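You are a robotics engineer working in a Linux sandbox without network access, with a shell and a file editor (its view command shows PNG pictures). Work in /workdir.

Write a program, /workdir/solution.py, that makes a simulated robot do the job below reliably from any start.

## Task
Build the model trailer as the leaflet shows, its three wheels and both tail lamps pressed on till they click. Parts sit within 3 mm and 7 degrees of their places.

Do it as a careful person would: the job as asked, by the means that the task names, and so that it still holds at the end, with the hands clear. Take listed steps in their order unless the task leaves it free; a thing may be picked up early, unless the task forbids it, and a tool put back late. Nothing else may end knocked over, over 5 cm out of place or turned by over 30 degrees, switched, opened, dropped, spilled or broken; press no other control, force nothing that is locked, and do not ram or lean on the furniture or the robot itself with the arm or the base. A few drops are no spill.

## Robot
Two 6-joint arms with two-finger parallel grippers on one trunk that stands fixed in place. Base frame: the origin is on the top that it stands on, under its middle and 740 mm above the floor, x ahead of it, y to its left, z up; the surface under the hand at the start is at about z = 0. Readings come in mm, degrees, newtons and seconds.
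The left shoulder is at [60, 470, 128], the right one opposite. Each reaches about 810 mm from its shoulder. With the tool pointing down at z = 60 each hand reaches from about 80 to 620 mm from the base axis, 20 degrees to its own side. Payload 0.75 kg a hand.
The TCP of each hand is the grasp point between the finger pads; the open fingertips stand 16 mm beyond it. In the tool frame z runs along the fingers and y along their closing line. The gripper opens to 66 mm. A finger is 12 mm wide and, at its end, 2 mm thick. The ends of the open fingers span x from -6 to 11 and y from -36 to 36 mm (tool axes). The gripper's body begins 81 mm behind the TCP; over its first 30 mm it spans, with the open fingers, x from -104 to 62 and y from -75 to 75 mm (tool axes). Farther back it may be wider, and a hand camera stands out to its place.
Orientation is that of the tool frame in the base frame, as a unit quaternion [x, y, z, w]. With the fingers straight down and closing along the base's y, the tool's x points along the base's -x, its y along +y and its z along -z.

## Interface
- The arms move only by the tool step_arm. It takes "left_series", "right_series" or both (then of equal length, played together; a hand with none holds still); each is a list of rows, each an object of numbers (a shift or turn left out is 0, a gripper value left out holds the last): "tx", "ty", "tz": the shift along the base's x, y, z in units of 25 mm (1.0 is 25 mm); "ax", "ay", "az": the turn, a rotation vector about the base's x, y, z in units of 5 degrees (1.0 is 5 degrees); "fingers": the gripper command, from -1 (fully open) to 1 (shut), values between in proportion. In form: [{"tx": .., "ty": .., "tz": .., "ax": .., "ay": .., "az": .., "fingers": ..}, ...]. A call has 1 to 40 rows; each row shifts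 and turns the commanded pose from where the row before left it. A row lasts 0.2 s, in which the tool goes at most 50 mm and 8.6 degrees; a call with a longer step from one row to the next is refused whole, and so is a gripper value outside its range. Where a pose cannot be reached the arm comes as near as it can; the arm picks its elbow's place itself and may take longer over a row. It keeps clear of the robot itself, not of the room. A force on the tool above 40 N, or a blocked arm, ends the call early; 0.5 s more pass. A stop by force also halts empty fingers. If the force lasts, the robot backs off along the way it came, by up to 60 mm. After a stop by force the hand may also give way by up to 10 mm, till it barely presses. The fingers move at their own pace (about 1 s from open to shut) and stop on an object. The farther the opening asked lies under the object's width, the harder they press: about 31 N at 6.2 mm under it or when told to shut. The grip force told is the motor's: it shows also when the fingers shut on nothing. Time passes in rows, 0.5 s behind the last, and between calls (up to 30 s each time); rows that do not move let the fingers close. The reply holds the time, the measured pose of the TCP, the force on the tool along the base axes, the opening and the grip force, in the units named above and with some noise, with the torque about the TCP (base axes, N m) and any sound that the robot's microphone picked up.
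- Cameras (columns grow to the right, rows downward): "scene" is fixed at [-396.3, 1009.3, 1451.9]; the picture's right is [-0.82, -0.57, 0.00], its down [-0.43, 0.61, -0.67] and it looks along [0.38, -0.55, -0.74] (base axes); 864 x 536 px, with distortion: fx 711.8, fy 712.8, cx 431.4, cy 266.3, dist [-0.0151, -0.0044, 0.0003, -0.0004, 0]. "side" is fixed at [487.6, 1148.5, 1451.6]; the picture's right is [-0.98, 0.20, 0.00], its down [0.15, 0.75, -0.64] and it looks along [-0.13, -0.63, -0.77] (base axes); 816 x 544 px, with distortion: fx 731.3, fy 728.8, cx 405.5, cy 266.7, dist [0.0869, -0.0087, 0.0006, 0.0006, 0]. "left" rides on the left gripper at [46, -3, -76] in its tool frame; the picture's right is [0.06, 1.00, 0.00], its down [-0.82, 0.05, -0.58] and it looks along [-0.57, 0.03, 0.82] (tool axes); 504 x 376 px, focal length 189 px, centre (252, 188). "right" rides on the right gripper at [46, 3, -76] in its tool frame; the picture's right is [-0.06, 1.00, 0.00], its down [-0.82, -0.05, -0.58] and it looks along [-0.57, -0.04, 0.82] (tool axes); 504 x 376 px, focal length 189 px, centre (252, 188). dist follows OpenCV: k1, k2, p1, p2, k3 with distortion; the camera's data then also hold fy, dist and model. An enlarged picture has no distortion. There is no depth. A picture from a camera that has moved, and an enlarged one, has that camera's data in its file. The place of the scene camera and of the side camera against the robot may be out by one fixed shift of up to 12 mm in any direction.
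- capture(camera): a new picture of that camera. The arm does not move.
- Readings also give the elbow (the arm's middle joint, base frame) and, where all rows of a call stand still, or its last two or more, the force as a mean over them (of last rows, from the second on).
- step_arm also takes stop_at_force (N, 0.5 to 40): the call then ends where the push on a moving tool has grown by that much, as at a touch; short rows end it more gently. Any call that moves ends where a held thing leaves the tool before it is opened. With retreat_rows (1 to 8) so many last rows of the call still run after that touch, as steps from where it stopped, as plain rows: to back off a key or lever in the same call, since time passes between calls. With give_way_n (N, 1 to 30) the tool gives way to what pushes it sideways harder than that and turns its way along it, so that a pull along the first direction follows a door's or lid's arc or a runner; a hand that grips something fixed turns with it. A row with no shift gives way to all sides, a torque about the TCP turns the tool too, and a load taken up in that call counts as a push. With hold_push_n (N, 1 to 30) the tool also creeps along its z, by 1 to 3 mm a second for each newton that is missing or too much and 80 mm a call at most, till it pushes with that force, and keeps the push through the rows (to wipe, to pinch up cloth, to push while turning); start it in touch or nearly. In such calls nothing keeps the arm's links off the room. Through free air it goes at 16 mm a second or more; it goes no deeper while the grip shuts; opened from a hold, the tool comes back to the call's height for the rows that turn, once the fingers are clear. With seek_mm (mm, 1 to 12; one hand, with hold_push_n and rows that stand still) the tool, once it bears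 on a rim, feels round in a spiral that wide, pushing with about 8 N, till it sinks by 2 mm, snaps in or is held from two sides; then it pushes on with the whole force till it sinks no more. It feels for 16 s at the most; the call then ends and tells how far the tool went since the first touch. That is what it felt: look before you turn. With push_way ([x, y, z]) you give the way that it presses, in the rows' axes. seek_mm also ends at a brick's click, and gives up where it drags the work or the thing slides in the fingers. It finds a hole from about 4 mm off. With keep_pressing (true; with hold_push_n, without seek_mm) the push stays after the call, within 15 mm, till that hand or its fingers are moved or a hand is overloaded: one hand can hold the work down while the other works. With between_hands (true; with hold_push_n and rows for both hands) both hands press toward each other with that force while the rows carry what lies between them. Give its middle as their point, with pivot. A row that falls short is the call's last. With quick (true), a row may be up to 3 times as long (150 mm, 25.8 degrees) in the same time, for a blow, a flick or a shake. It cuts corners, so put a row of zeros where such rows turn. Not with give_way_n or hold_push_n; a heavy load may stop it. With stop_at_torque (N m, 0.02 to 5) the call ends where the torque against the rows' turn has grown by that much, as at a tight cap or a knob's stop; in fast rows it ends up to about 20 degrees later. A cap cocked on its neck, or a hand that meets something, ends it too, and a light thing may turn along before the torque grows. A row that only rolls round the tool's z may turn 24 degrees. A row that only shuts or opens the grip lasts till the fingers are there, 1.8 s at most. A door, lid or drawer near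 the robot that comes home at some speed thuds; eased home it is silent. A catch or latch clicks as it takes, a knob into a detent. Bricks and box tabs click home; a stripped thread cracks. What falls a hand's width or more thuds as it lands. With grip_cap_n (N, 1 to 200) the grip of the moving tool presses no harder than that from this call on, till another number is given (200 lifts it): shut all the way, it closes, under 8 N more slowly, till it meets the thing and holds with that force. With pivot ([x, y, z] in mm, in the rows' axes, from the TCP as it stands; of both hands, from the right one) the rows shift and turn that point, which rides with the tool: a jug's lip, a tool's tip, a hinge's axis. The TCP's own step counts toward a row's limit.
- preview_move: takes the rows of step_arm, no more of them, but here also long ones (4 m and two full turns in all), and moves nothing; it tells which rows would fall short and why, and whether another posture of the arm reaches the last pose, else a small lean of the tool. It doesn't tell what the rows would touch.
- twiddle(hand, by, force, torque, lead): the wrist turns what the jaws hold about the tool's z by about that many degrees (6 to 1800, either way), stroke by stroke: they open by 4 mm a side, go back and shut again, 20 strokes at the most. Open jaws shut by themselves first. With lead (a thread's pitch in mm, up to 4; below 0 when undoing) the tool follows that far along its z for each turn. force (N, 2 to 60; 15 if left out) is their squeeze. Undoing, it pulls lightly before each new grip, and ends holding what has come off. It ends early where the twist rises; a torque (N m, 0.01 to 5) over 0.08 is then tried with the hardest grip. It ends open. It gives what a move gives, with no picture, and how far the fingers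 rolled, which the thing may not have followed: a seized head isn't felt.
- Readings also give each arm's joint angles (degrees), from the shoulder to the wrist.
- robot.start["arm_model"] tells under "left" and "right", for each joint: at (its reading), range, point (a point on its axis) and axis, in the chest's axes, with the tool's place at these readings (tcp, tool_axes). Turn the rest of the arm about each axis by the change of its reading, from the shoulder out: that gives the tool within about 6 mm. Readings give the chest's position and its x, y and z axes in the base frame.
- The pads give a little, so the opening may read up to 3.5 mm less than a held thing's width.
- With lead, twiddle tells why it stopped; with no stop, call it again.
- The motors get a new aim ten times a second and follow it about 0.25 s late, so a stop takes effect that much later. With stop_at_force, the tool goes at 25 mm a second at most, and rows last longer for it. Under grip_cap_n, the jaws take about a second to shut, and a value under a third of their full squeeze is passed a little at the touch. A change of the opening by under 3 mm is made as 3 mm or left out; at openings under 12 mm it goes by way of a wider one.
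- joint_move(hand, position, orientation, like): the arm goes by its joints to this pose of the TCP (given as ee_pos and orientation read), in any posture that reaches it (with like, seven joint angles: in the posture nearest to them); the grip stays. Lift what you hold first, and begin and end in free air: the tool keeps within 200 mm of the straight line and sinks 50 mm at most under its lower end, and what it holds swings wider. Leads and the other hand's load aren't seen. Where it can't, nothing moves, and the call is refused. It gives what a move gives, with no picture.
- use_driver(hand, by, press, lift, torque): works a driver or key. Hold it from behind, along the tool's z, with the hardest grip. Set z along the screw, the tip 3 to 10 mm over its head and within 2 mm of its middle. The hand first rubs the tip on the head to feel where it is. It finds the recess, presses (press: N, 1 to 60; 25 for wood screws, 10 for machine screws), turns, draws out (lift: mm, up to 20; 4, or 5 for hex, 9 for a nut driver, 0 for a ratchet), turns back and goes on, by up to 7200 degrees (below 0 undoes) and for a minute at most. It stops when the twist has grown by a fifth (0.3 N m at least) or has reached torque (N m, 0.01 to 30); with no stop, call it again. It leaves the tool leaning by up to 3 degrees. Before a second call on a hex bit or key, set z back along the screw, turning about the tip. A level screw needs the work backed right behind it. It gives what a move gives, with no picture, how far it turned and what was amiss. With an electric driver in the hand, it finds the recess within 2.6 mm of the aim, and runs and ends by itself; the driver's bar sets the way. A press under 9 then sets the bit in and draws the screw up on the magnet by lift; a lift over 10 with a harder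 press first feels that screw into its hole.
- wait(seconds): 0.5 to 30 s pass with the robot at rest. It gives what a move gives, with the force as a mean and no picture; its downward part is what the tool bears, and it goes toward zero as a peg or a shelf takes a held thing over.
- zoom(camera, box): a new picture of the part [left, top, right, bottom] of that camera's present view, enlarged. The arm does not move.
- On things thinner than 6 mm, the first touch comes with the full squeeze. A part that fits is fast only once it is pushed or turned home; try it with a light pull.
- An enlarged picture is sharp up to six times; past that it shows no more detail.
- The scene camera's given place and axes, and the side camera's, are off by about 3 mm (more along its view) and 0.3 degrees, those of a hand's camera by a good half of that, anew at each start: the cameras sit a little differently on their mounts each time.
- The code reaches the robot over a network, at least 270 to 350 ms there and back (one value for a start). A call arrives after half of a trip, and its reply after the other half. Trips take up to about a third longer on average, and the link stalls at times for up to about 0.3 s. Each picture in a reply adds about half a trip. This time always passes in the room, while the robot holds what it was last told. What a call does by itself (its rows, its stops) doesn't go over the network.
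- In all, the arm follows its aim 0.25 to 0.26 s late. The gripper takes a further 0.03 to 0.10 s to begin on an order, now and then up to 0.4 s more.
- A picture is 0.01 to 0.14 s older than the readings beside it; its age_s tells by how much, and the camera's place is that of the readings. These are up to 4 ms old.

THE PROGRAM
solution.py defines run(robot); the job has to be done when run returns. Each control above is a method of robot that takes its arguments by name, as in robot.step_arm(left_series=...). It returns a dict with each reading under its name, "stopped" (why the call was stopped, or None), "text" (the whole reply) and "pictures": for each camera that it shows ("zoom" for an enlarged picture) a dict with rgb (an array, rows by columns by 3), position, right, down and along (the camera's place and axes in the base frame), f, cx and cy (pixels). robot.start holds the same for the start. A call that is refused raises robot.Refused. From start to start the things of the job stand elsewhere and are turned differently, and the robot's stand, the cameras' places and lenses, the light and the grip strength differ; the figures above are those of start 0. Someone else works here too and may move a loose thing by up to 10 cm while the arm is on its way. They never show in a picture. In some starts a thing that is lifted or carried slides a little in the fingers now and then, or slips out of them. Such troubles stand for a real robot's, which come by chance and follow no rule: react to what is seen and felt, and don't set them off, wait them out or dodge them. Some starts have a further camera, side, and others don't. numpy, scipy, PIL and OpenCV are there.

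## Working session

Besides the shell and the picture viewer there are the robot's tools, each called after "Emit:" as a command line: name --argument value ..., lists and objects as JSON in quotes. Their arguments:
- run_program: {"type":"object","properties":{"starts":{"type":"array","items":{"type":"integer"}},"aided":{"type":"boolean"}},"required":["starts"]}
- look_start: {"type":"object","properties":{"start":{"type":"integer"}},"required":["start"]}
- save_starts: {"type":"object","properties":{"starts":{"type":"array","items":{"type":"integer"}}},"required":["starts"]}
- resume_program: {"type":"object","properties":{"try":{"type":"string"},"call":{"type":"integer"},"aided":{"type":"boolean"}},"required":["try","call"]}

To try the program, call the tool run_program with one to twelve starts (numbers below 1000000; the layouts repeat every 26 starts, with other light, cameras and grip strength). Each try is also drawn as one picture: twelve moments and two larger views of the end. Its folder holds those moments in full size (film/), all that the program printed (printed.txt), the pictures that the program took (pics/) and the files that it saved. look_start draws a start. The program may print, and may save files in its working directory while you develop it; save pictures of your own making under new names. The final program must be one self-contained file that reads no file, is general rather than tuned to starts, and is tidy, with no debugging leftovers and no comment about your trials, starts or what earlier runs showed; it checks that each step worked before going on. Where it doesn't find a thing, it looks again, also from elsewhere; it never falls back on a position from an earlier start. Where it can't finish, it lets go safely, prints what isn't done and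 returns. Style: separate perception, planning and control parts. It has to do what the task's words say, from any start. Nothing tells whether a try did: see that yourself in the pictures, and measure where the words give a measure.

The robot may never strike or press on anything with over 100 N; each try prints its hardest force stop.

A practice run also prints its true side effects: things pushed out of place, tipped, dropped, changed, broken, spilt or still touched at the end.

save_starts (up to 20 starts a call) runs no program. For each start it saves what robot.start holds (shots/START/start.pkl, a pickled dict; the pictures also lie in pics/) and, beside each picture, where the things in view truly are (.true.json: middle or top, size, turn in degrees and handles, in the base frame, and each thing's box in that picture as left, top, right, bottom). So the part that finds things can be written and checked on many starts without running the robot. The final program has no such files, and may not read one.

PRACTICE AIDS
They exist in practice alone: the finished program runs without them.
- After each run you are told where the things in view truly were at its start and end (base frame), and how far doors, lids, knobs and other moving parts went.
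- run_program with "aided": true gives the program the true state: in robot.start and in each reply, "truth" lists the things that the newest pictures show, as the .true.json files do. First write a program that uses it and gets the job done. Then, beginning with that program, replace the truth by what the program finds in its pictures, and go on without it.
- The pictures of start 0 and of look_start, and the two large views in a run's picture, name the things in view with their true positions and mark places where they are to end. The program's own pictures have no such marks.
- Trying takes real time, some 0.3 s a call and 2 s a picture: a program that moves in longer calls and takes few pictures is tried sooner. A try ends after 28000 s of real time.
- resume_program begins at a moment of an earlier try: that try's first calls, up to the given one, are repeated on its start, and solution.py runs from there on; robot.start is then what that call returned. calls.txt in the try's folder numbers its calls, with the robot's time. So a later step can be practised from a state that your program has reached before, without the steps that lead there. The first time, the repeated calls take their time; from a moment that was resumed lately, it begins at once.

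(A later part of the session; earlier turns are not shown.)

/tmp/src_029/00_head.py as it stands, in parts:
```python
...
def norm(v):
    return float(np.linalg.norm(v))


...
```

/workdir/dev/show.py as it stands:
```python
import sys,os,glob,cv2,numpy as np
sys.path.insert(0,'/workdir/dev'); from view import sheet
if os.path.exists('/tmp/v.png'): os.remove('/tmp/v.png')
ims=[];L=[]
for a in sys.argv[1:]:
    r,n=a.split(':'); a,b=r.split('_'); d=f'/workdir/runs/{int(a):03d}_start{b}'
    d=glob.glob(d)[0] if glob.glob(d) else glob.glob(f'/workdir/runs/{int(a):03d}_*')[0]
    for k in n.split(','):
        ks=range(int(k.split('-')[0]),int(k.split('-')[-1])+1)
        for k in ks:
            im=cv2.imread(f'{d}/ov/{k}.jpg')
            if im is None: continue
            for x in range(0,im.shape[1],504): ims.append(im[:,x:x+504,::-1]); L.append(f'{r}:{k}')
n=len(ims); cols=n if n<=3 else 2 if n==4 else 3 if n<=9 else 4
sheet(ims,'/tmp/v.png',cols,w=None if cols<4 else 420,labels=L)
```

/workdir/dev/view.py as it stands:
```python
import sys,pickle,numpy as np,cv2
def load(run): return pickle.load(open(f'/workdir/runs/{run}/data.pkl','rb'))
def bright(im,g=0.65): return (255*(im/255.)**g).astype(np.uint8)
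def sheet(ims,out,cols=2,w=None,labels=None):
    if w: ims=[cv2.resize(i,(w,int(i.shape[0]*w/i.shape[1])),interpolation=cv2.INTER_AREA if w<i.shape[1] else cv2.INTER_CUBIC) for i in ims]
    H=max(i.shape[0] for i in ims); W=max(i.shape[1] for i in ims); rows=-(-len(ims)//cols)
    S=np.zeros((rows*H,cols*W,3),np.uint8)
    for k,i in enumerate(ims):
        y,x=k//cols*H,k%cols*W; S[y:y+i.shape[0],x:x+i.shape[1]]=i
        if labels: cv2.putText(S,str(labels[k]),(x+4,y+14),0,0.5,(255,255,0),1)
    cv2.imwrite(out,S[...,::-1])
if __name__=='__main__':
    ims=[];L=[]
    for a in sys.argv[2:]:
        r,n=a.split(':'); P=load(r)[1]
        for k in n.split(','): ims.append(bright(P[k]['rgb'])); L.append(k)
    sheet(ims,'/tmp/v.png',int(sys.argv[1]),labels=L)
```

View /workdir/runs/030_start167/film.png

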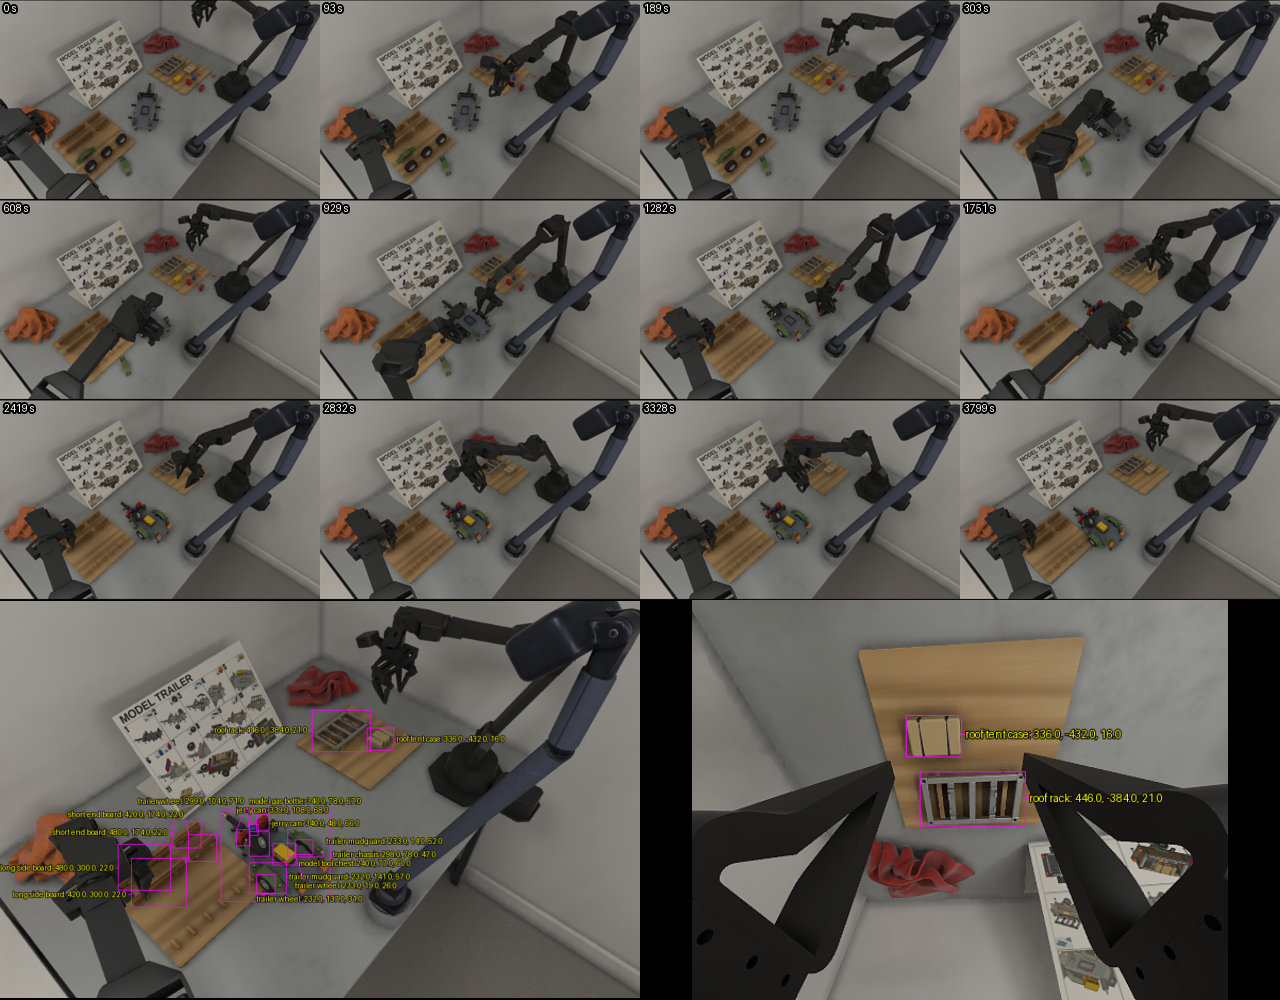

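```bash
cd /workdir; python dev/show.py 30_167:76,77,78,86,97,98,488,683,508,462,658,684 ; cat dev/dv.py
```

```text
import os
os.environ['OMP_NUM_THREADS']=os.environ['OPENBLAS_NUM_THREADS']='1'
import sys,glob,pickle,time,pickle as _pickle; sys.path.insert(0,'/workdir/dev')
for _f in sorted(glob.glob('/workdir/src/*.py')): exec(compile(open(_f).read(),_f,'exec'))
from view import load,bright,sheet
np.set_printoptions(precision=2,suppress=True,linewidth=200)
def draw(view,items,scale=1,screens=(),im=None):
    if im is None:
        im=bright(view.rgb).copy()
        if scale!=1: im=cv2.resize(im,None,fx=scale,fy=scale,interpolation=cv2.INTER_CUBIC)
    for shape,T in items:
        o=Outline(shape,T,view,[s for s in screens if s[0] is not shape])
        if len(o.places)==0: continue
        o.measure(T,4); e,t=o.match(T,1.0)
        for p,w in zip((o.origin+0.5)*scale-0.5,t):
            cv2.circle(im,(int(p[0]*16),int(p[1]*16)),16,(0,255,0) if w>0.5 else (255,0,0),-1,cv2.LINE_AA,4)
    return im
def readpose(r,h): return pose(Rotation.from_quat(r[h+'_orientation']).as_matrix(),r[h+'_ee_pos'])
def truth_chassis(truth):
    t=[t for t in truth if 'chassis' in t['name']][0]
    return shift(*t['centre'][:2])@rot_z(t['yaw'])@shift(57)
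def bundle(build,g,free,obs,rounds=(2.,1.2,0.8,0.5,0.35,0.3,0.3),prior=certainty(20,5),psig=1.):
    """obs: list of [T,views,screens]; refines parameters g[free] and the poses"""
    g=dict(g)
    for mm in rounds:
        S=build(g); D=[]
        for k in free:
            for e in(1e-3,-1e-3):
                S2=build({**g,k:g[k]+e})
                if S2.edges.shape==S.edges.shape: break
            D.append(((S2.edges[:,:3]-S.edges[:,:3])/e,(S2.edges[:,12]-S.edges[:,12])/e))
        DP=np.array([d[0] for d in D]); DR=np.array([d[1] for d in D])
        H=np.eye(len(free))/psig**2; b=np.zeros(len(free))
        for ob in obs:
            pr=ob[3] if len(ob)>3 else prior
            f=fit_shape(S,ob[0],ob[1],pr,0.6,ob[2],anchor=ob[4] if len(ob)>4 else None); T=ob[0]=f.T
            A=np.zeros((6+len(free),)*2); a=np.zeros(6+len(free)); A[:6,:6]=pr
            if len(ob)>4: a[:6]=pr@difference(T,ob[4])
            for o in f.outlines:
                sc=o.view.f/np.median((apply(T,o.places)-o.view.T[:3,3])@o.view.T[:3,2]); sp=max(0.7,mm*0.6*sc)
                o.measure(T,2.2*sp+1); e,t=o.match(T,sp); J=o.slopes(T); pl=J[:,:3]@T[:3,:3]
                Jp=((DP[:,o.rows]+DR[:,o.rows,None]*o.out)*pl).sum(2).T
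                J=np.hstack([J,Jp]); W=J.T*(t*o.weights/(2*sp)**2); A+=W@J; a+=W@e
            K=np.linalg.solve(A[:6,:6],np.c_[A[:6,6:],a[:6]])
            H+=A[6:,6:]-A[6:,:6]@K[:,:-1]; b+=a[6:]-A[6:,:6]@K[:,-1]
        d=np.linalg.solve(H,b)
        for k,x in zip(free,d): g[k]+=x
    sd=np.sqrt(np.diag(np.linalg.inv(H)))
    print(', '.join(f'{k}={g[k]:.2f}'+('?' if s>0.15 else '') for k,s in zip(free,sd)))
    return g
def log(run):
    L=[]
    with open(f'/workdir/runs/{run}/log.pkl','rb') as f:
        while True:
            try: L.append(pickle.load(f))
            except EOFError: return L
def raw(run,n):
    p=pickle.load(open(f'/workdir/runs/{run}/raw/{n}.pkl','rb')); p['rgb']=cv2.imdecode(p['rgb'],1); return p
def ov(run,k):
    d=pickle.load(open(f'/workdir/runs/{run}/ov/{k}.pkl','rb')); V=[]
    for n,T,scr in d['views']:
        p=raw(run,n); v=View(p).moved(T,[(s,U,g) for s,(U,g) in zip([FINGERS[1],FINGERS[-1],BARE_HAND]*2,scr)]); v.truth=p['truth']; V.append(v)
    return V,d['poses'],d
exec(open("/workdir/dev/hooks.py").read().split("def record")[1].split("\n",2)[2]); _S={}
def trace(*a,**k): pass
def record(*a): pass
SH={'left':np.array([60,470,128.]),'right':np.array([60,-470,128.])}
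def moves(run):
    L=[]
    with open(f'/workdir/runs/{run}/moves.pkl','rb') as f:
        while True:
            try: L.append(pickle.load(f))
            except EOFError: return L
import re
def lines(run,pat):
    L=open(f'/workdir/runs/{run}/out.txt').read().replace('\n     ',' ')
    return [(int(m.group(1)),l) for l in L.split('\n') if re.search(pat,l) for m in [re.search(r'\[ov(\d+)\]',l)] if m]
_ov=ov; _C={}
def ov(run,k):
    V,P,d=_ov(run,k)
    for i,v in enumerate(V):
        for n,b,U,g in d.get('more',[[]]*9)[i]: s=Shape(); s.normals,s.bounds=n,b; v.screens.append((s,U,g))
        if 'casts' in d: v.cast=d['casts'][i]
        else: v.cast={'010_start6':-.01+0.02j,'010_start7':.05+.045j,'010_start16':.02+.04j}.get(run,.05+.05j)
    return V,P,d
```

View /tmp/v.png

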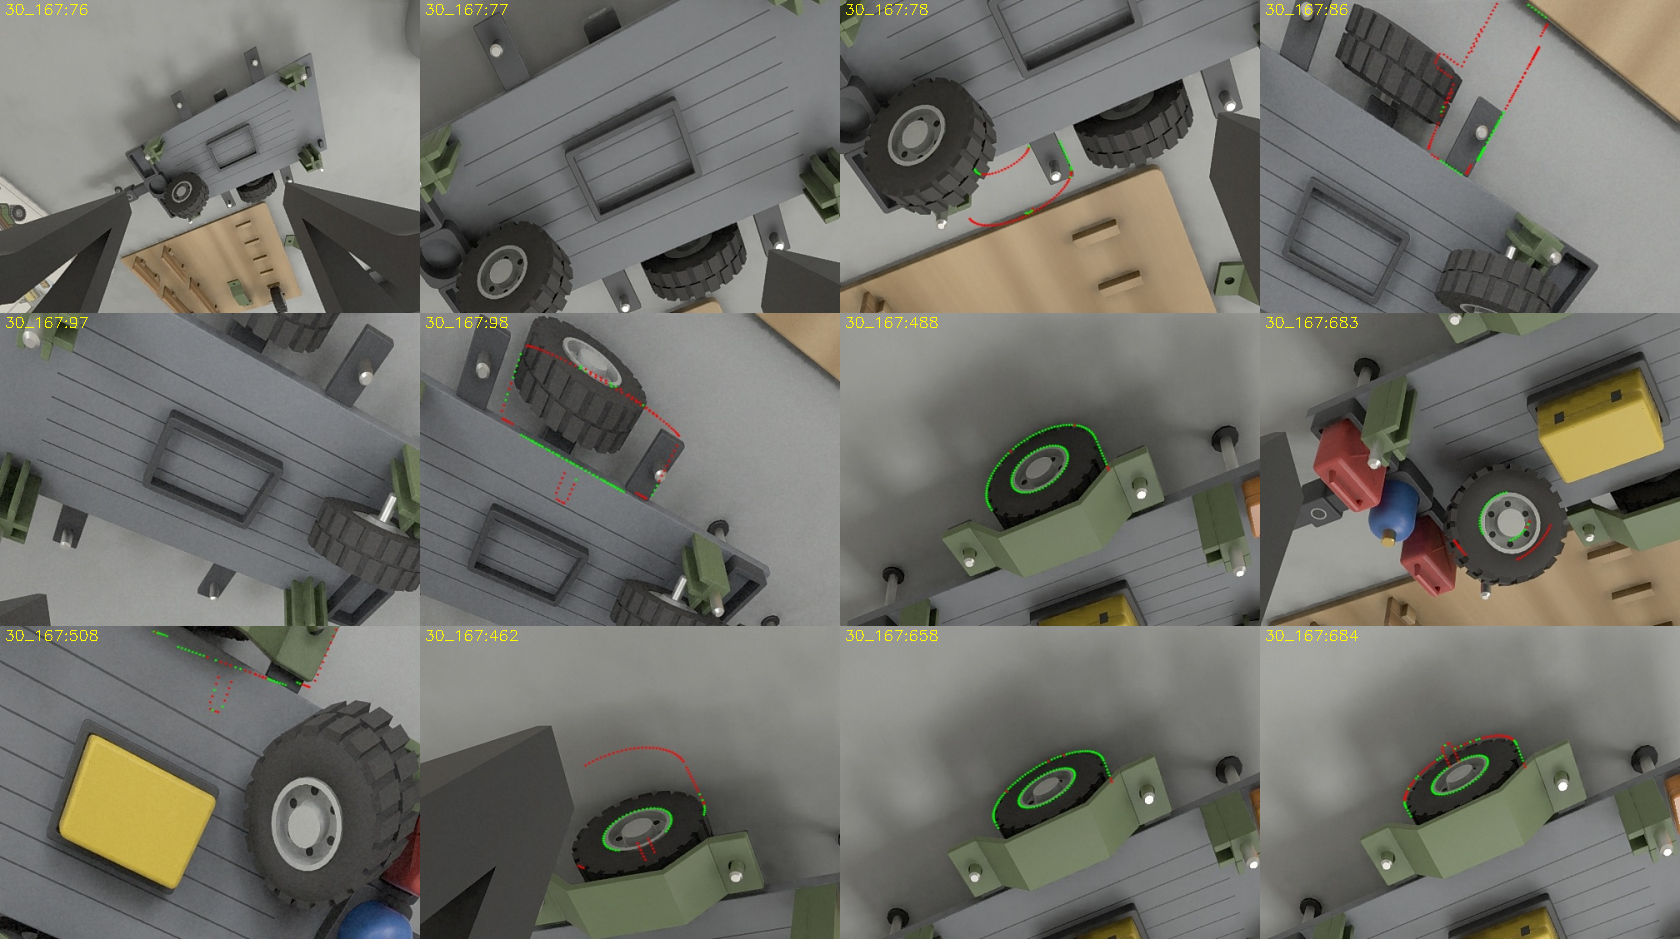

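```bash
cd /workdir; for f in runs/0[123]*/out.txt; do n=$(grep -n "TEXT.*left the tool" $f | head -3 | cut -d: -f1); for k in $n; do echo "$(dirname $f | cut -c6-) $(head -$k $f | grep '=== plan' | tail -1 | cut -c1-62) | $(sed -n ${k}p $f | cut -c1-50) | $(tail -1 $(dirname $f)/printed.txt | cut -c1-30)"; done; done; sed -n 90,161p src/14_parts*
```

```text
016_start3  | #98 214s TEXT stopped in row 20 (right hand): the  | 
022_start37 #108 204s === plan wheel left wheel left 36.33 20 [-1.  0.  0. | #119 230s TEXT stopped in row 9 (left hand): the h | Not done: roof rack, tent case
022_start37 #942 1392s === plan roof rack roof rack right 39.45 10 [ 0.  0 | #953 1422s TEXT stopped in row 22 (right hand): th | Not done: roof rack, tent case
023_start61 #1011 1630s === plan roof rack roof rack right 39.45 10 [ 0.   | #1020 1654s TEXT stopped in row 7 (right hand): th | The trailer is built.
026_start109  | #107 203s TEXT stopped in row 3 (left hand): the h | Not done: left wheel, right wh
026_start110  | #90 170s TEXT stopped in row 1 (left hand): the he | Not done: tent case.
027_start70  | #93 198s TEXT stopped in row 7 (right hand): the h | Not done: tool chest, right si
029_start144 #987 1702s === plan roof rack roof rack right 39.33 10 [ 0.  0 | #999 1735s TEXT stopped in row 5 (right hand): the | The trailer is built.
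030_start157 #930 1420s === plan roof rack roof rack right 39.43 10 [ 0.  0 | #939 1443s TEXT stopped in row 7 (right hand): the | The trailer is built.
030_start160 #908 1469s === plan roof rack roof rack right 39.43 10 [ 0.  0 | #918 1495s TEXT stopped in row 8 (right hand): the | The trailer is built.
030_start167 #158 294s === plan wheel right wheel left 36.61 20 [-1.  0.  0 | #170 330s TEXT stopped in row 21 (left hand): the  | Not done: spare wheel, left si
030_start169  | #105 212s TEXT stopped in row 22 (left hand): the  | The trailer is built.
        s.box((-69, y - 5, 0), (69, y + 5, 8), 0.8, "-x +x")
    for x in (-75, -34, 0, 34, 75):
        s.box((x - 5, -38, 0), (x + 5, 38, 8), 0.8, "-y +y")
    return s


def board_shape(length):
    s = Shape(1.5)
    s.box((-length / 2, -2, 0), (length / 2, 2, 32), 0.8)
    s.edges[np.abs(s.edges[:, 4]) > 0.9, 14] = 5
    s.edges[np.abs(s.edges[:, 5]) > 0.9, 14] = 2
    return s


def tent_shape():
    s = rounded(70, 50, 20.4, 3.8)
    s.tint = ANY
    for x in (-19.05, -16.85, 16.85, 19.05):
        s.line((x, -8, 20.4), (x, 8, 20.4), Z, Z, kind=PAINT, weight=2)
    return s


class Kind:
    """A sort of part. Its colour holds the ranges of hue, saturation and brightness; its telltale
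    is the share of these that nothing round it has. A grip is a point between the fingertips, the
    closing axis, the width there and any frailty. The part stays put with one of its ups pointing
    upward, and looks the same after so many turns about z."""

    def __init__(self, name, shape, colour, grips, ups=(Z,), turns=2, telltale=True):
        self.name, self.shape, self.grips = name, shape, grips
        shape.colour, shape.telltale = colour, colour if telltale is True else telltale
        self.symmetries = [rot_z(360 * k / turns) for k in range(turns)]
        self.round = shape.round = turns > 2
        self.points = shape.surface()
        self.nose = self.points[self.points[:, 2] < self.points[:, 2].min() + 0.5]
        self.middle = (self.points.min(0) + self.points.max(0)) / 2
        self.radius = np.linalg.norm(self.points - self.middle, axis=1).max()
        self.rests = [shift(z=-(self.points @ up).min()) @ aligning(up, Z) for up in ups]

    def nearest(self, T, other):
        """The pose that looks like T and is turned least from another."""
        if self.round:
            return pose((aligning(other[:3, 2], T[:3, 2]) @ other)[:3, :3], T[:3, 3])
        return min((T @ S for S in self.symmetries), key=lambda U: norm(difference(U, other)[3:]))


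WOOD, PLANKS = ((24, 44), (0.42, 0.9), (25, 300)), ((27, 41), (0.59, 0.85), (25, 300))
WHEEL = Kind("wheel", wheel_shape(), ((-180, 180), (0, 0.22), (0, 70)),
             [((0, 0, 0), Y, 52.4), ((18, 0, 0), Z, 20)], (X, -Z, unit((0.45, 0, 1))), 24)
MUDGUARD = Kind("mudguard", mudguard_shape(), ((60, 130), (0.12, 0.9), (15, 300)),
                [((0, 0, 16), Y, 24), ((38, 0, 2), Y, 24), ((39, 6, 2), Z, 4), ((39, -6, 2), Z, 4)], (Z, Y, -Z))
LAMP = Kind("tail lamp", lamp_shape(), ((10, 48), (0.4, 9), (15, 300)),
            [((0, 0, 10.5), Y, 18), ((1.5, 0, 10.5), Y, 18), ((2.8, 0, 10.5), Y, 18), ((2.8, 0, 5), Y, 18),
             ((0, 0, 8), X, 12), ((0, 4, 9), X, 12),
             ((6.5, 0, 9), Y, 18, 2), ((8, 0, 9), Y, 18, 4), ((0, 9, 9), X, 12, 2), ((0, 11, 9), X, 12, 4)],
            (Z, X, Y, -Z), telltale=((20, 45), (0.75, 9), (15, 300)))
CHEST = Kind("tool chest", rounded(44, 28, 24, 1.6, 18.3), ((45, 65), (0.7, 9), (15, 300)),
             [((0, 0, 15), Y, 28), ((0, 0, 15), X, 44)], (Z, Y, X))
CAN = Kind("jerry can", can_shape(), ((-20, 18), (0.4, 9), (15, 300)),
           [((0, 0, 25), Y, 29), ((2, 0, 25), Y, 29), ((0, 0, 25), X, 14)], (Z, X, Y))
BOTTLE = Kind("gas bottle", bottle_shape(), ((-180, -60), (0.1, 9), (15, 300)), [((0, 0, 20), Y, 20)], (Z, X), 24,
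              ((-170, -100), (0.3, 9), (15, 300)))
BOARD_GRIPS = [((0, 0, 22), Y, 4), ((30, 3.8, 16), Z, 32), ((-30, 3.8, 16), Z, 32)]
LONG_BOARD = Kind("long board", board_shape(139), WOOD, BOARD_GRIPS, (Z, Y), telltale=PLANKS)
SHORT_BOARD = Kind("short board", board_shape(75), WOOD, BOARD_GRIPS, (Z, Y), telltale=PLANKS)
RACK = Kind("roof rack", rack_shape(), ((-180, 180), (0, 0.2), (40, 300)),
            [((0, 0, 5), X, 10), ((0, 0, 6), X, 10)], telltale=None)
TENT = Kind("tent case", tent_shape(), ((28, 60), (0.15, 0.5), (35, 300)), [((0, 0, 12), Y, 50)], telltale=None)
BOARDS = (LONG_BOARD, SHORT_BOARD)
KINDS = (WHEEL, MUDGUARD, LAMP, CHEST, CAN, BOTTLE, RACK, TENT, *BOARDS)
```

```bash
cd /workdir; cat src/36_grasps*
```

```text
# =============================================================================
# Planning: where the parts go and how to hold them
# =============================================================================

PINCH = np.array([3., 0., 11.])
# Where one hand passes a part to the other.
MEETING = np.array([270., -110., 190.])


class Seat:
    """A part's place in the chassis frame; it slides there along its own -z, over this depth.
    A part that clicks stands out less than its click once it has."""

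    def __init__(self, name, kind, T, depth, click=None):
        self.name, self.kind, self.T, self.depth, self.click = name, kind, T, depth, click
        self.sideways = abs(T[2, 2]) < 0.5
        self.short = 3. if self.sideways else 0.

    def target(self, chassis):
        """Where a hand lets go of the part."""
        return chassis @ self.T @ shift(z=self.short)

    def nearest(self, T):
        """The seated pose that a part at T comes to with the least turn."""
        return self.kind.nearest(self.T, T)

    def offset(self, T):
        """How far a part at T is shifted and turned off its seat, in the seat's axes."""
        return (difference(self.nearest(T), T).reshape(2, 3) @ self.T[:3, :3]).ravel()

    def has_entered(self, T):
        """Whether all of the leading end of a part at T is past the mouth."""
        sunk = self.depth - (apply(T, self.kind.nose) - apply(self.nearest(T), self.kind.nose)) @ self.T[:3, 2]
        return sunk.mean() > min(3.1, 0.55 * self.depth) and sunk.min() > 1.8 and norm(self.offset(T)[:2]) < 3

    def holds(self, T, out=0.):
        """Whether a part at T sits well within what the task allows, or only so much farther out."""
        off = self.offset(T)
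        return np.hypot(norm(off[:2]), max(0, off[2] - out)) < 2.2 and norm(off[3:]) < 5.5 + out


SIDES, ENDS = (("left", -1), ("right", 1)), (("front", -1), ("rear", 1))
LEAFLET = [
    [Seat(f"{n} wheel", WHEEL, AXLE @ rot_x(-90 * s) @ shift(z=64), 11, 0.9) for n, s in SIDES],
    [Seat(f"{n} mudguard", MUDGUARD, shift(8, 64 * s, 45), 10) for n, s in SIDES],
    [Seat(f"{n} tail lamp", LAMP, shift(89, 36 * s, DECK - 0.5), 8.5, 0.45) for n, s in SIDES],
    [Seat("tool chest", CHEST, shift(z=DECK), 6)],
    [*(Seat(f"{n} jerry can", CAN, shift(-99, 30.5 * s, DECK), 10) for n, s in SIDES),
     Seat("gas bottle", BOTTLE, shift(-99, 0, DECK), 10)],
    [Seat("spare wheel", WHEEL, shift(-144, 0, 57), 11, 0.9)],
    [Seat(f"{n} side board", LONG_BOARD, shift(0, 43 * s, DECK), 32) for n, s in SIDES],
    [Seat(f"{n} end board", SHORT_BOARD, shift(75 * s, 0, DECK) @ rot_z(90), 32) for n, s in ENDS],
    [Seat("roof rack", RACK, shift(z=79), 12)],
    [Seat("tent case", TENT, shift(z=87), 5)],
]
SEATS = [seat for step in LEAFLET for seat in step]


def missing_parts(scene):
    """How many parts of each kind are neither on the trailer nor known to be somewhere."""
    known = [thing.kind for thing in [*scene.loose, *scene.mounted] + [arm.held for arm in scene.arms if arm.held]]
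    return {kind: max(0, sum(seat.kind is kind for seat in SEATS) - known.count(kind)) for kind in KINDS}


class Grasp:
    """A way to hold a part; T is the tool's pose in the part's frame. A frail grasp,
    at the part's very edge, only serves to draw it out of a tight place."""

    def __init__(self, point, closing, approach, width, frailty=0.):
        self.point, self.width, self.frailty = np.array(point, float), width, frailty
        self.T = pose(np.array([np.cross(closing, approach), closing, approach]).T, point) @ shift(*-PINCH)

    def centred(self, H):
        """A part's pose in the tool frame after the fingers have shut on it."""
        point = apply(H, self.point)
        return shift(*point * (1, 0, 1)) @ aligning(H[:3, :3] @ self.T[:3, 1], Y) @ shift(*-point) @ H

    def slid(self, H):
        """The grasp after the part has slid to this pose in the tool frame."""
        return Grasp(apply(inv(H), PINCH), H[1, :3], H[2, :3], self.width)


def grasps_at(grips, angles):
    """The grasps at these grips, turned by these angles about the closing axis."""
    for (point, axis, *terms), angle, flip in itertools.product(grips, angles, (1, -1)):
        yield Grasp(point, flip * axis, turn(axis * angle)[:3, :3] @ (-X if axis[2] else -Z), *terms)


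def is_handy(kind, grasp):
    """Whether the part stays out of the palm and, if it is round, the fingers point at its axis."""
    aside = max(abs(np.cross(grasp.point, grasp.T[:3, 2])[2]), grasp.point[:2] @ grasp.T[:2, 2])
    return apply(inv(grasp.T), kind.points)[:, 2].min() > -50 and not (kind.round and aside > 1)


GRASPS = {kind: [grasp for grasp in grasps_at(kind.grips, np.arange(-180, 180, 7.5)) if is_handy(kind, grasp)]
          for kind in KINDS}


def hand_room(T, gaps, obstacles):
    """How far a hand at T is from obstacles, each a shape with its pose, while its fingers go from
    the narrow to the wide gap. The hand's body counts as nearer."""
    fingers, room = np.vstack([finger_points(gap) for gap in gaps]), 10.
    for shape, U in obstacles:
        to_shape = inv(U) @ T
        points = apply(inv(to_shape), shape.edges[:, :3])
        points[:, 1] = np.abs(points[:, 1])
        if (high := points[:, 2] < -44).any():
            room = min(room, HAND.clearance(points[high]).min() - 12)
        points[:, 1] -= np.clip(points[:, 1] - 1 - 0.25 * (TIP - points[:, 2]), gaps[0] / 2, gaps[1] / 2)
        if (near := (np.abs(points[:, :2]) < 40).all(1) & (points[:, 2] < TIP + room)).any():
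            room = min(room, (FINGERS[1].clearance(points[near]) - shape.edges[near, 12]).min())
        room = min(room, shape.least_clearance(apply(to_shape, fingers), room))
    return room


def ease(arm, T, gaps, obstacles, floor, ways):
    """How well a hand can stand at T, draw back, and move off by each of these shifts; below 0 it cannot."""
    slant = np.arccos(np.clip(-T[2, 2], -1, 1)) / RAD
    if slant > 65 or norm(apply(T, -LINKS[5][:3, 3]) - arm.shoulder) > 620:
        return -100.
    poses = [T @ shift(z=-40), T] + [shift(*way) @ T for way in ways]

    def swept(poses):
        return np.vstack([apply(U, hand_points(gaps[1] if k else OPEN)) for k, U in enumerate(poses)])

    checks = (lambda: 4 * (apply(T, finger_points(gaps[1]))[:, 2].min() - floor),
              lambda: apply(T, HAND_POINTS)[:, 2].min() - floor - 11,
              lambda: min(leeway(arm.shoulder, arm.joints(U)) for U in poses) / 2,
              lambda: arm.rig.room.least_clearance(swept(poses), 25) / 2 - 3,
              lambda: guard_room(arm.shoulder, swept(map(arm.order_for, poses[:3]))) / 2,
              lambda: hand_room(T, gaps, obstacles))
    margin = FAR
    for check in checks:
        margin = min(margin, check())
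        if margin <= 0:
            return margin
    q = arm.joints(T)
    strain = (slant / 30) ** 2 + (max(0, 60 - q[2]) / 18) ** 2 + (q[5] / 130) ** 2
    stops_here = sum(norm(difference(T, U)) < 20 for U in arm.stops)
    return (12 + min(margin, 3) + 0.1 * min(margin, 8) - strain) * 0.6 ** stops_here


def pick_opening(grasp):
    return min(OPEN, grasp.width + 9)


def drop_opening(grasp):
    return grasp.width + 4


class Plan:
    """Which arm takes which part with which grasp, and the poses of the part before and after; each is the
    one among the part's symmetries that suits the grasp. By a sequel the other arm takes the part over."""

    def __init__(self, score, part, arm, grasp, source, target, sequel=None):
        self.score, self.part, self.arm, self.grasp = score, part, arm, grasp
        self.source, self.target, self.sequel = source, target, sequel


def best_way(arm, kind, grasp, place, *terms):
    """The ease of a grasp on a part at a place, and the pose among its symmetries that gives it."""
    return max(((ease(arm, place @ S @ grasp.T, *terms), place @ S) for S in kind.symmetries), key=lambda way: way[0])


def way_to_pick(scene, arm, part, grasp):
    """The ease of taking up a loose part, and its best pose for that."""
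    gaps, floor = (grasp.width, pick_opening(grasp)), min(part.points[:, 2].min(), LEVELS[1])
    return best_way(arm, part.kind, grasp, part.T, gaps, scene.obstacles(part.middle, part), floor, [30 * Z])


def way_to_put(scene, arm, part, grasp, target, depth=0):
    """The ease of sliding a part over this depth to a target, and the part's best pose there."""
    out = target[:3, 2] * (depth + 8) if depth else 10 * Z
    gaps, obstacles = (grasp.width - 1, drop_opening(grasp)), scene.obstacles(target[:3, 3], part)
    score, T = best_way(arm, part.kind, grasp, target, gaps, obstacles, 0, [out, out + 20 * Z])
    if score > 3 and part.kind is LAMP:
        eye, foot = apply(inv(scene.chassis) @ T, [apply(grasp.T, arm.calibration.mount[:3, 3]), 2 * Z])
        score -= 3 * scene.trailer.hides(eye, foot[None], slack=12)[0]
    return score - grasp.frailty * (FAR if depth else 1), T


def way_to_offer(scene, arm, part, grasp, sequel):
    """The ease of holding a part out for the other arm's plan, and the part's best pose there."""
    taker = sequel.source @ sequel.grasp.T
    obstacles = [(shape, T) for shape, T, _ in hand_screens(taker, pick_opening(sequel.grasp), 0)[:2]]
    score, T = best_way(arm, part.kind, grasp, sequel.source, (grasp.width, drop_opening(grasp)), obstacles, 0, [])
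    return min(score - grasp.frailty * FAR, bodies_apart(taker, T @ grasp.T) - 10), T


def way_to_seat(scene, arm, seat):
    """The pose at which an arm can leave its part in a seat, as it holds it now; None if it cannot."""
    score, target = way_to_put(scene, arm, arm.held, arm.held.grasp, seat.target(scene.chassis), seat.depth)
    trace("hold", score)
    return target if score > -0.25 else None


def side_view(scene, arm, part, grasp):
    """A pose off the way to a grasp, from which the hand sees the part at another angle."""
    gaps, obstacles = (pick_opening(grasp), OPEN), scene.obstacles(part.middle, part)
    poses = [shift(z=z) @ part.T @ grasp.T @ shift(0, y, -40) for z in (20, 45) for y in (35, -35)]
    best = max(poses, key=lambda T: ease(arm, T, gaps, obstacles, 0, []) - T[2, 3] / 50)
    return best if ease(arm, best, gaps, obstacles, 0, []) > 0 else part.T @ grasp.T @ shift(z=-50)


def all_ways(way, scene, part, *terms, holds=None):
    """What the function way tells for each hold, an arm with a grasp, that will do."""
    holds = holds or itertools.product(scene.arms, GRASPS[part.kind])
    ways = {(arm, grasp): way(scene, arm, part, grasp, *terms) for arm, grasp in holds}
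    return {hold: way for hold, way in ways.items() if way[0] > 0}


def best_of(plans):
    return max(filter(None, plans), key=lambda plan: plan.score, default=None)


def joined(part, picks, puts, sequel=None):
    """The best plan that picks and puts a part with one arm and one grasp, if there is any."""
    return best_of(Plan(picks[hold][0] + 1.5 * puts[hold][0], part, *hold, picks[hold][1], puts[hold][1], sequel)
                   for hold in picks if hold in puts)


def clutter(scene, but):
    """Points at which the table is not bare, but for the trailer and this part."""
    return np.vstack([TABLE_CELLS[scene.bareness < 0], [(FAR, 0, 0)]] + [p.points for p in scene.loose if p is not but])


def free_spot(scene, arm, part):
    """The place on the bare table where this arm has most room to set a part down."""
    cells = lattice(range(130, 431, 10), range(-220, 221, 10), (0,))
    room = np.min([cdist(cells[:, :2], clutter(scene, part)[:, :2]).min(1),
                   scene.rig.room.clearance(cells + 5 * Z) - 30,
                   HULL.clearance(apply(inv(scene.chassis), cells)) - 15], 0)
    stretch = np.linalg.norm((cells - arm.shoulder)[:, :2], axis=1)
    strain = 0.05 * np.abs(stretch - 360) + np.maximum(stretch - 520, 0)
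    return cells[np.argmax(np.minimum(room, part.kind.radius + 40) - strain)]


def resting_poses(scene, arm, part):
    """The poses in which a part could rest at this arm's free spot."""
    spot = free_spot(scene, arm, part)
    return [shift(*spot) @ rot_z(yaw) @ shift(*-apply(rest, part.kind.middle)[:2]) @ rest
            for rest in part.kind.rests for yaw in range(0, 180 if abs(rest[2, 2]) > 0.95 else 360, 30)]


def plan_relay(scene, part, picks, ends):
    """The first of the fewest moves over the table that lead from these ways to pick to any of these ways to end."""
    def best_onward(ways):
        plans = [(plan.score + score, plan) for score, onward in stations if (plan := joined(part, ways, onward))]
        return max(plans, key=lambda p: p[0], default=(0, None))

    spots = [T for arm in scene.arms for T in resting_poses(scene, arm, part)]
    for holds, moves in ((dict.fromkeys(itertools.chain(picks, *ends)), 1), (None, 3)):
        stations = [(0, ways) for ways in ends]
        rests = [all_ways(way_to_put, scene, part, T, holds=holds) for T in spots]
        for _ in range(moves):
            stations = [(score, ways) for ways in rests if (score := best_onward(ways)[0])]
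            if plan := best_onward(picks)[1]:
                return plan
    return None


def plan_hand_over(scene, part, picks, puts):
    """The plan that passes a part to a hand that has one of these ways to put it, or a first move toward that."""
    offers = {}
    for taker in scene.arms:
        grasps = sorted((grasp for arm, grasp in puts if arm is taker), key=lambda grasp: -puts[taker, grasp][0])
        holds = [(taker.other, grasp) for grasp in GRASPS[part.kind]]
        for grasp, slant, roll in itertools.product(grasps[:3], (40, 55), range(0, 360, 90)):
            T = shift(*MEETING) @ rot_x(-slant * taker.side) @ DOWN @ rot_z(roll)
            if ease(taker, T, (grasp.width, OPEN), [], 0, [-90 * T[:3, 2], -90 * T[:3, 2] - 40 * Z]) > 0:
                sequel = Plan(0, part, taker, grasp, T @ inv(grasp.T), puts[taker, grasp][1])
                offers[sequel] = all_ways(way_to_offer, scene, part, sequel, holds=holds)
    return (best_of(joined(part, picks, ways, sequel) for sequel, ways in offers.items())
            or plan_relay(scene, part, picks, offers.values()))


def plan_clearing(scene, part):
    """The plan that sets a part where there is room, the same way up."""
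    picks = all_ways(way_to_pick, scene, part)
    spots = [T for arm in scene.arms for T in resting_poses(scene, arm, part) if abs(T[2, 2] - part.T[2, 2]) < 0.4]
    return best_of(joined(part, picks, all_ways(way_to_put, scene, part, T)) for T in spots[::2])


def lies_on(scene, part, seat):
    """Whether a loose part takes up any of a seat's room."""
    points = apply(inv(seat.target(scene.chassis)), np.vstack([part.points, part.middle]))
    return seat.kind.shape.clearance(points).min() < 1


def by_trailer(scene, part):
    """Whether a part lies on the trailer, under it or right beside it."""
    return HULL.clearance(apply(inv(scene.chassis), part.points)).min() < 8


def plan_move(scene, seats):
    """The plan that takes a loose part to one of these seats, with that seat. Failing that, it sets
    a part on the table, to be gripped anew or to be out of the way."""
    picks, puts = {}, {}
    for seat in sorted(seats, key=lambda s: not any(lies_on(scene, part, s) for part in scene.loose)):
        parts = [part for part in scene.loose if part.kind is seat.kind]
        parts = [p for p in parts if lies_on(scene, p, seat)] or [p for p in parts if by_trailer(scene, p)] or parts
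        picks.update({part: all_ways(way_to_pick, scene, part) for part in parts if part not in picks})
        puts[seat] = all_ways(way_to_put, scene, parts[-1], seat.target(scene.chassis), seat.depth)
        plan = best_of(joined(part, picks[part], puts[seat]) for part in parts)
        if plan:
            return plan, seat
    for seat, part in itertools.product(seats, picks):
        if part.kind is seat.kind and picks[part] and puts[seat]:
            plan = (plan_relay(scene, part, picks[part], [puts[seat]])
                    or plan_hand_over(scene, part, picks[part], puts[seat]))
            if plan:
                return plan, plan.sequel and seat
    hemmed = [part.middle for part in picks] if any(puts.values()) else [seats[0].target(scene.chassis)[:3, 3]]
    for part in sorted(scene.loose, key=lambda p: cdist(p.points, hemmed).min()):
        plan = part not in picks and cdist(part.points, hemmed).min() < 60 and plan_clearing(scene, part)
        if plan:
            return plan, None
    return None, None


# =============================================================================
# Planning: bringing the chassis to where both arms reach all of it
# =============================================================================

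HULL = Shape()
for corner, opposite in (((-114, -48), (96, 48)), ((-38, -76), (54, 76)), ((-210, -10), (-114, 10))):
    HULL.block((*corner, -FAR), (*opposite, FAR))
HULL_CORNERS = np.array([(-210, 0, 45), (96, 48, 45), (96, -48, 45), (96, 0, 45), (-114, 48, 45), (-114, -48, 45)])
CHASSIS_GRIPS = [((0, 0, 52.7), X, 51), ((0, 0, 52.7), Y, 35)]


def work_pose(stand):
    """Where the chassis is to stand, between the trunk and the leaflet's stand."""
    return shift(np.clip(stand - 197, 230, 245), 22) @ rot_z(180)


def pose_aside(scene, part):
    """A pose on the bare table at which the chassis leaves room round a part."""
    def merit(T):
        to_part, to_rest = (HULL.clearance(apply(inv(T), points)) for points in (part.points, clutter(scene, part)))
        return min(to_part.min(), 50) - 3 * (to_rest < 5).sum() - 0.05 * abs(T[1, 3])

    return max((shift(y=y) @ scene.work_pose for y in range(-110, 71, 10)), key=merit)


def chassis_paths(scene, goal):
    """Ways for the chassis to a pivot, round it and to the goal; the best first, each with its room among the parts."""
    start = scene.chassis
    points = np.vstack([(FAR, 0, 0)] + [p.points[::3] for p in scene.loose if abs(p.middle[1]) < 300])
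    first, last = (apply(T, CHASSIS_MIDDLE)[:2] for T in (start, goal))
    yaw, swing = yaw_of(start), wrap(yaw_of(goal) - yaw_of(start))
    keys = [[(*first, 0), (*last, swing)]]
    for pivot, angle in itertools.product(grid(60, 20)[:, :2] + (285, 0), (swing, swing - 360 * np.sign(swing))):
        keys.append([(*first, 0), (*pivot, 0), (*pivot, angle), (*last, angle)])
    paths = []
    for key in map(np.array, keys):
        legs = [np.linspace(a, b, int((np.abs(b - a) / (12, 12, 5)).max()) + 2)[1:] for a, b in zip(key, key[1:])]
        poses = [shift(x, y) @ rot_z(yaw + angle) @ shift(*-CHASSIS_MIDDLE[:2]) for x, y, angle in np.vstack(legs)]
        room = min(HULL.clearance(apply(inv(T), points)).min() for T in poses)
        walls = min(scene.rig.room.clearance(apply(T, HULL_CORNERS)).min() for T in poses)
        paths.append((0.1 * len(poses) - np.clip(room, 0, 20) - 3 * min(walls, 15), room, poses))
    return [path[1:] for path in sorted(paths, key=lambda path: path[0])]


def plan_chassis_move(scene, goal):
    """The arm, the grasp and the poses that bring the chassis as far toward the goal as one grip can."""
    options, obstacles = [], [(scene.trailer, shift(z=-3) @ scene.chassis)]
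    for rank, (room, poses) in enumerate(chassis_paths(scene, goal)[:6]):
        lifted = [shift(z=10 if room > 5 else LOOSE_TOP + 8) @ T for T in [scene.chassis] + poses]
        for arm, grasp in itertools.product(scene.arms, grasps_at(CHASSIS_GRIPS, (-15, 0, 15))):
            score = ease(arm, scene.chassis @ grasp.T, (grasp.width + 4, pick_opening(grasp)), obstacles, 0, [45 * Z])
            count = len(list(itertools.takewhile(lambda T: leeway(arm.shoulder, arm.joints(T @ grasp.T)) > 1, lifted)))
            if score > 0 and count > 1:
                options.append((40 * count / len(lifted) + score + grasp.width / 8 - rank, arm, grasp, lifted[:count]))
    return max(options, key=lambda option: option[0])[1:] if options else None
```

```bash
cd /workdir; cat > /tmp/t50.py <<'EOF'
import glob,re,numpy as np
rows=[]
for r in sorted(glob.glob('runs/02[2-9]_*')+glob.glob('runs/030_*')):
    cur=None
    for l in open(r+'/out.txt').read().replace('\n     ',' ').split('\n'):
        m=re.search(r'=== plan (.*?) (left|right) \d',l)
        if m: cur=m[1]; i=0
        m=re.search(r'gauge (\S+) .*inhand \[(.*?)\]',l)
        if m and cur:
            v=np.array(m[2].split(),float); rows.append((r[5:],cur,i,l.split()[0],float(m[1]),v)); i+=1
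np.set_printoptions(precision=1,suppress=True)
print(len([r for r in rows if r[2]==0]))
for r in rows:
    if r[2]==0 and (np.linalg.norm(r[5][:3])>2.2 or abs(r[5][4])>6) or np.linalg.norm(r[5][:3])>3: print(*r)
EOF
python /tmp/t50.py | cut -c1-130 | head -70
```

```text
  File "/tmp/t50.py", line 5, in <module>
    for l in open(r+'/out.txt').read().replace('\n     ',' ').split('\n'):
             ~~~~^^^^^^^^^^^^^^
FileNotFoundError: [Errno 2] No such file or directory: 'runs/024_start0/out.txt'
```

```bash
cd /workdir; sed -i "s#for r in sorted(glob.glob('runs/02\[2-9\]_\*')+glob.glob('runs/030_\*')):#for r in sorted(glob.glob('runs/02[23789]_*')+glob.glob('runs/030_*')):#" /tmp/t50.py; python /tmp/t50.py | cut -c1-130 | head -70
```

```text
1156
022_start26 wheel left wheel 0 #120 0.99 [-2.5  0.   0.1  0.2  0.   0.1]
022_start26 wheel right wheel 0 #187 0.99 [-2.6 -0.2 -0.3  0.9 -0.   0.1]
022_start26 short board front end board 0 #902 0.88 [-2.7  0.1 -0.2 -0.1  0.1 -0.3]
022_start26 short board rear end board 0 #954 0.76 [-3.5 -0.2  0.2  0.5 -0.8 -0.2]
022_start30 short board front end board 0 #845 0.91 [-2.  -0.1  2.4  0.3 -2.2 -0.2]
022_start33 short board front end board 0 #1024 0.89 [-1.1  0.1 -2.1 -0.1  0.1  0.3]
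022_start35 wheel right wheel 0 #175 0.91 [-2.2  0.3 -1.  -0.7  0.  -0.6]
022_start35 mudguard left mudguard 0 #251 0.79 [-2.4  0.1 -0.5  0.4  0.1 -0.1]
022_start35 tool chest tool chest 0 #476 0.55 [ 1.1 -0.9  1.7 -0.5  7.1 -0. ]
022_start36 jerry can right jerry can 0 #598 1.02 [-0.1 -0.2  3.   0.1  1.9 -0. ]
022_start36 long board right side board 0 #814 0.81 [ 2.1  0.1 -0.6  0.4 -0.   0.3]
022_start36 short board front end board 0 #865 0.84 [ 1.4  0.1 -8.7  0.3 -0.2  0.3]
022_start36 short board front end board 8 #920 0.89 [-0.9  0.1  3.1 -0.  -1.2 -0.2]
022_start36 tent case tent case 0 #1088 0.81 [-0.2 -0.2  5.5 -0.7  1.  -0. ]
022_start37 tool chest tool chest 0 #491 0.91 [ 0.1  0.   3.5 -0.  -0.6  0.2]
022_start37 jerry can left jerry can 0 #537 1.02 [ 1.4 -0.2  3.9  0.4  0.   0.6]
022_start37 short board front end board 0 #856 0.93 [-0.5 -0.2  3.4  0.1  0.5 -0. ]
022_start37 tent case tent case 1 #1488 0.71 [-0.1  0.   3.1 -0.7  0.7  0.2]
022_start38 wheel right wheel 0 #175 0.97 [-2.3 -0.  -0.4 -0.2  0.  -0.1]
022_start38 long board left side board 0 #736 0.91 [-1.6 -0.4 -1.6  0.5  0.1  0.1]
022_start38 short board front end board 0 #834 0.9 [-2.4 -0.2 -0.4  0.2 -0.1  0.1]
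022_start40 wheel left wheel 0 #150 1.01 [ 2.1  0.3 -0.6 -0.3  0.  -0.2]
022_start40 wheel right wheel 0 #190 1.03 [-0.5  0.2  4.9  0.1  0.  -0.1]
022_start40 mudguard right mudguard 0 #396 0.81 [ 1.8  0.2  2.6  0.  -0.9 -0.1]
022_start40 gas bottle gas bottle 0 #718 0.97 [ 0.4  0.1  3.8 -0.1 -0.4  0. ]
022_start40 long board left side board 0 #843 0.92 [ 3.  -0.1 -1.7  0.6 -0.  -0.1]
023_start39 wheel right wheel 0 #179 0.98 [ 0.3 -0.   5.2  0.1  0.  -0.2]
023_start39 tent case tent case 0 #990 0.82 [ 0.3 -0.   2.6 -0.8  0.2 -0.1]
023_start41 tail lamp left tail lamp 0 #436 0.83 [ -2.9  -0.1  -0.6   0.1 -10.8  -0.3]
023_start42 tool chest tool chest 0 #499 0.9 [ 0.4 -0.1  4.1 -0.   2.2 -0. ]
023_start42 long board left side board 0 #778 0.8 [-0.5  0.   4.1  0.2  0.   0.1]
023_start42 short board rear end board 0 #915 0.66 [-0.3 -0.1  2.8  0.2 -0.2  0.1]
023_start43 mudguard left mudguard 0 #260 0.9 [ 0.1 -0.1  2.5  0.3  0.  -0.4]
023_start43 mudguard right mudguard 0 #327 0.93 [ 0.4 -0.1  3.8  0.1 -0.  -0.3]
023_start43 tail lamp left tail lamp 0 #375 0.85 [ 0.2 -0.2 -3.7  0.1 -0.3 -0.5]
023_start43 wheel spare wheel 0 #710 1.09 [-2.3 -0.1  0.2  0.1 -0.7  0.1]
023_start61 short board rear end board 4 #967 0.77 [-4.2  0.5  4.  -0.4 -6.3  0.5]
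023_start61 short board rear end board 5 #986 0.68 [ 3.4 -0.2 -1.3  0.   5.2 -0.5]
023_start63 mudguard right mudguard 0 #301 0.94 [ 0.  -0.1  3.2 -0.   0.   0.2]
023_start64 long board right side board 0 #777 0.87 [ 0.3 -0.4  3.4  0.8  0.1  0.1]
023_start64 roof rack roof rack 0 #913 0.99 [0.1 0.1 3.6 0.1 0.6 0.2]
027_start67 wheel right wheel 0 #219 0.97 [-0.3 -0.   5.8  0.6 -0.  -0. ]
027_start67 jerry can right jerry can 0 #633 1.02 [ 1.8 -0.2  1.3  0.8  2.3  0.3]
027_start67 long board left side board 0 #818 0.87 [-8.3  0.1 -1.7  0.1 -0.   0. ]
027_start67 roof rack roof rack 0 #1008 0.96 [-0.1  0.2  3.8 -0.   0.5  0. ]
027_start69 wheel spare wheel 0 #679 1.08 [ 2.5  0.2  2.1 -0.   0.2 -0. ]
027_start69 long board right side board 0 #813 0.86 [-0.4 -0.1  2.2  0.7 -0.4  0.1]
027_start70 short board front end board 0 #916 0.9 [ 3.5 -0.1 -4.6 -0.   6.7  0.1]
027_start80 wheel right wheel 0 #176 1.0 [-0.2 -0.1  3.2  0.2 -0.  -0.1]
027_start83 wheel right wheel 0 #160 0.99 [-1.1  0.5 -1.9 -1.7  0.  -0.6]
027_start83 long board left side board 0 #799 0.89 [-0.8 -0.3 -2.1  0.6  0.3 -0.1]
027_start86 long board right side board 0 #876 0.87 [-1.5 -0.2  2.6  0.8  0.1 -0.1]
027_start87 tool chest tool chest 0 #451 0.92 [0.2 0.1 3.2 0.2 1.5 0.1]
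027_start90 mudguard right mudguard 0 #296 0.94 [-0.3 -0.1  3.8  0.1 -0.1 -0.1]
027_start90 jerry can right jerry can 0 #614 1.04 [ 0.2 -0.1  4.1  0.   1.  -0. ]
027_start90 short board front end board 0 #879 0.88 [ 2.4 -0.1 -3.2 -0.   3.9 -0.2]
028_start130 long board left side board 0 #725 0.91 [-1.9 -0.2  1.7  0.5 -0.1 -0.3]
028_start130 short board rear end board 0 #886 0.78 [-0.4 -0.2  3.8  0.3 -1.1 -0.3]
028_start131 long board right side board 0 #820 0.88 [-1.6 -0.3  2.8  0.8 -0.2  0.2]
028_start133 jerry can right jerry can 0 #672 0.95 [ 0.1 -0.3  3.   0.3  0.5  0.4]
028_start133 long board right side board 0 #825 0.83 [-3.1 -0.3  2.8  0.8  0.1  0.1]
028_start133 tent case tent case 0 #1052 0.83 [-0.7 -0.1  6.4 -0.2 -0.8 -0. ]
028_start133 tent case tent case 1 #1057 0.85 [-0.1 -0.   5.7  0.2  2.5 -0.1]
028_start134 long board left side board 0 #711 0.93 [-3.4 -0.1  3.4  0.9  0.2 -0. ]
028_start134 long board right side board 0 #753 0.9 [-0.2 -0.2  3.8  1.   0.2 -0. ]
028_start134 short board front end board 0 #814 0.83 [ 0.3  0.1 -2.5  0.3  0.  -0. ]
028_start135 long board right side board 0 #817 0.84 [ 2.1 -0.7  2.5  1.  -0.1 -0. ]
028_start136 jerry can right jerry can 0 #569 1.02 [ 2.2 -0.6  0.1  1.1  3.3  0.2]
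028_start137 short board rear end board 4 #903 0.75 [-4.2  0.3  4.4 -0.  -8.3  0.8]
```

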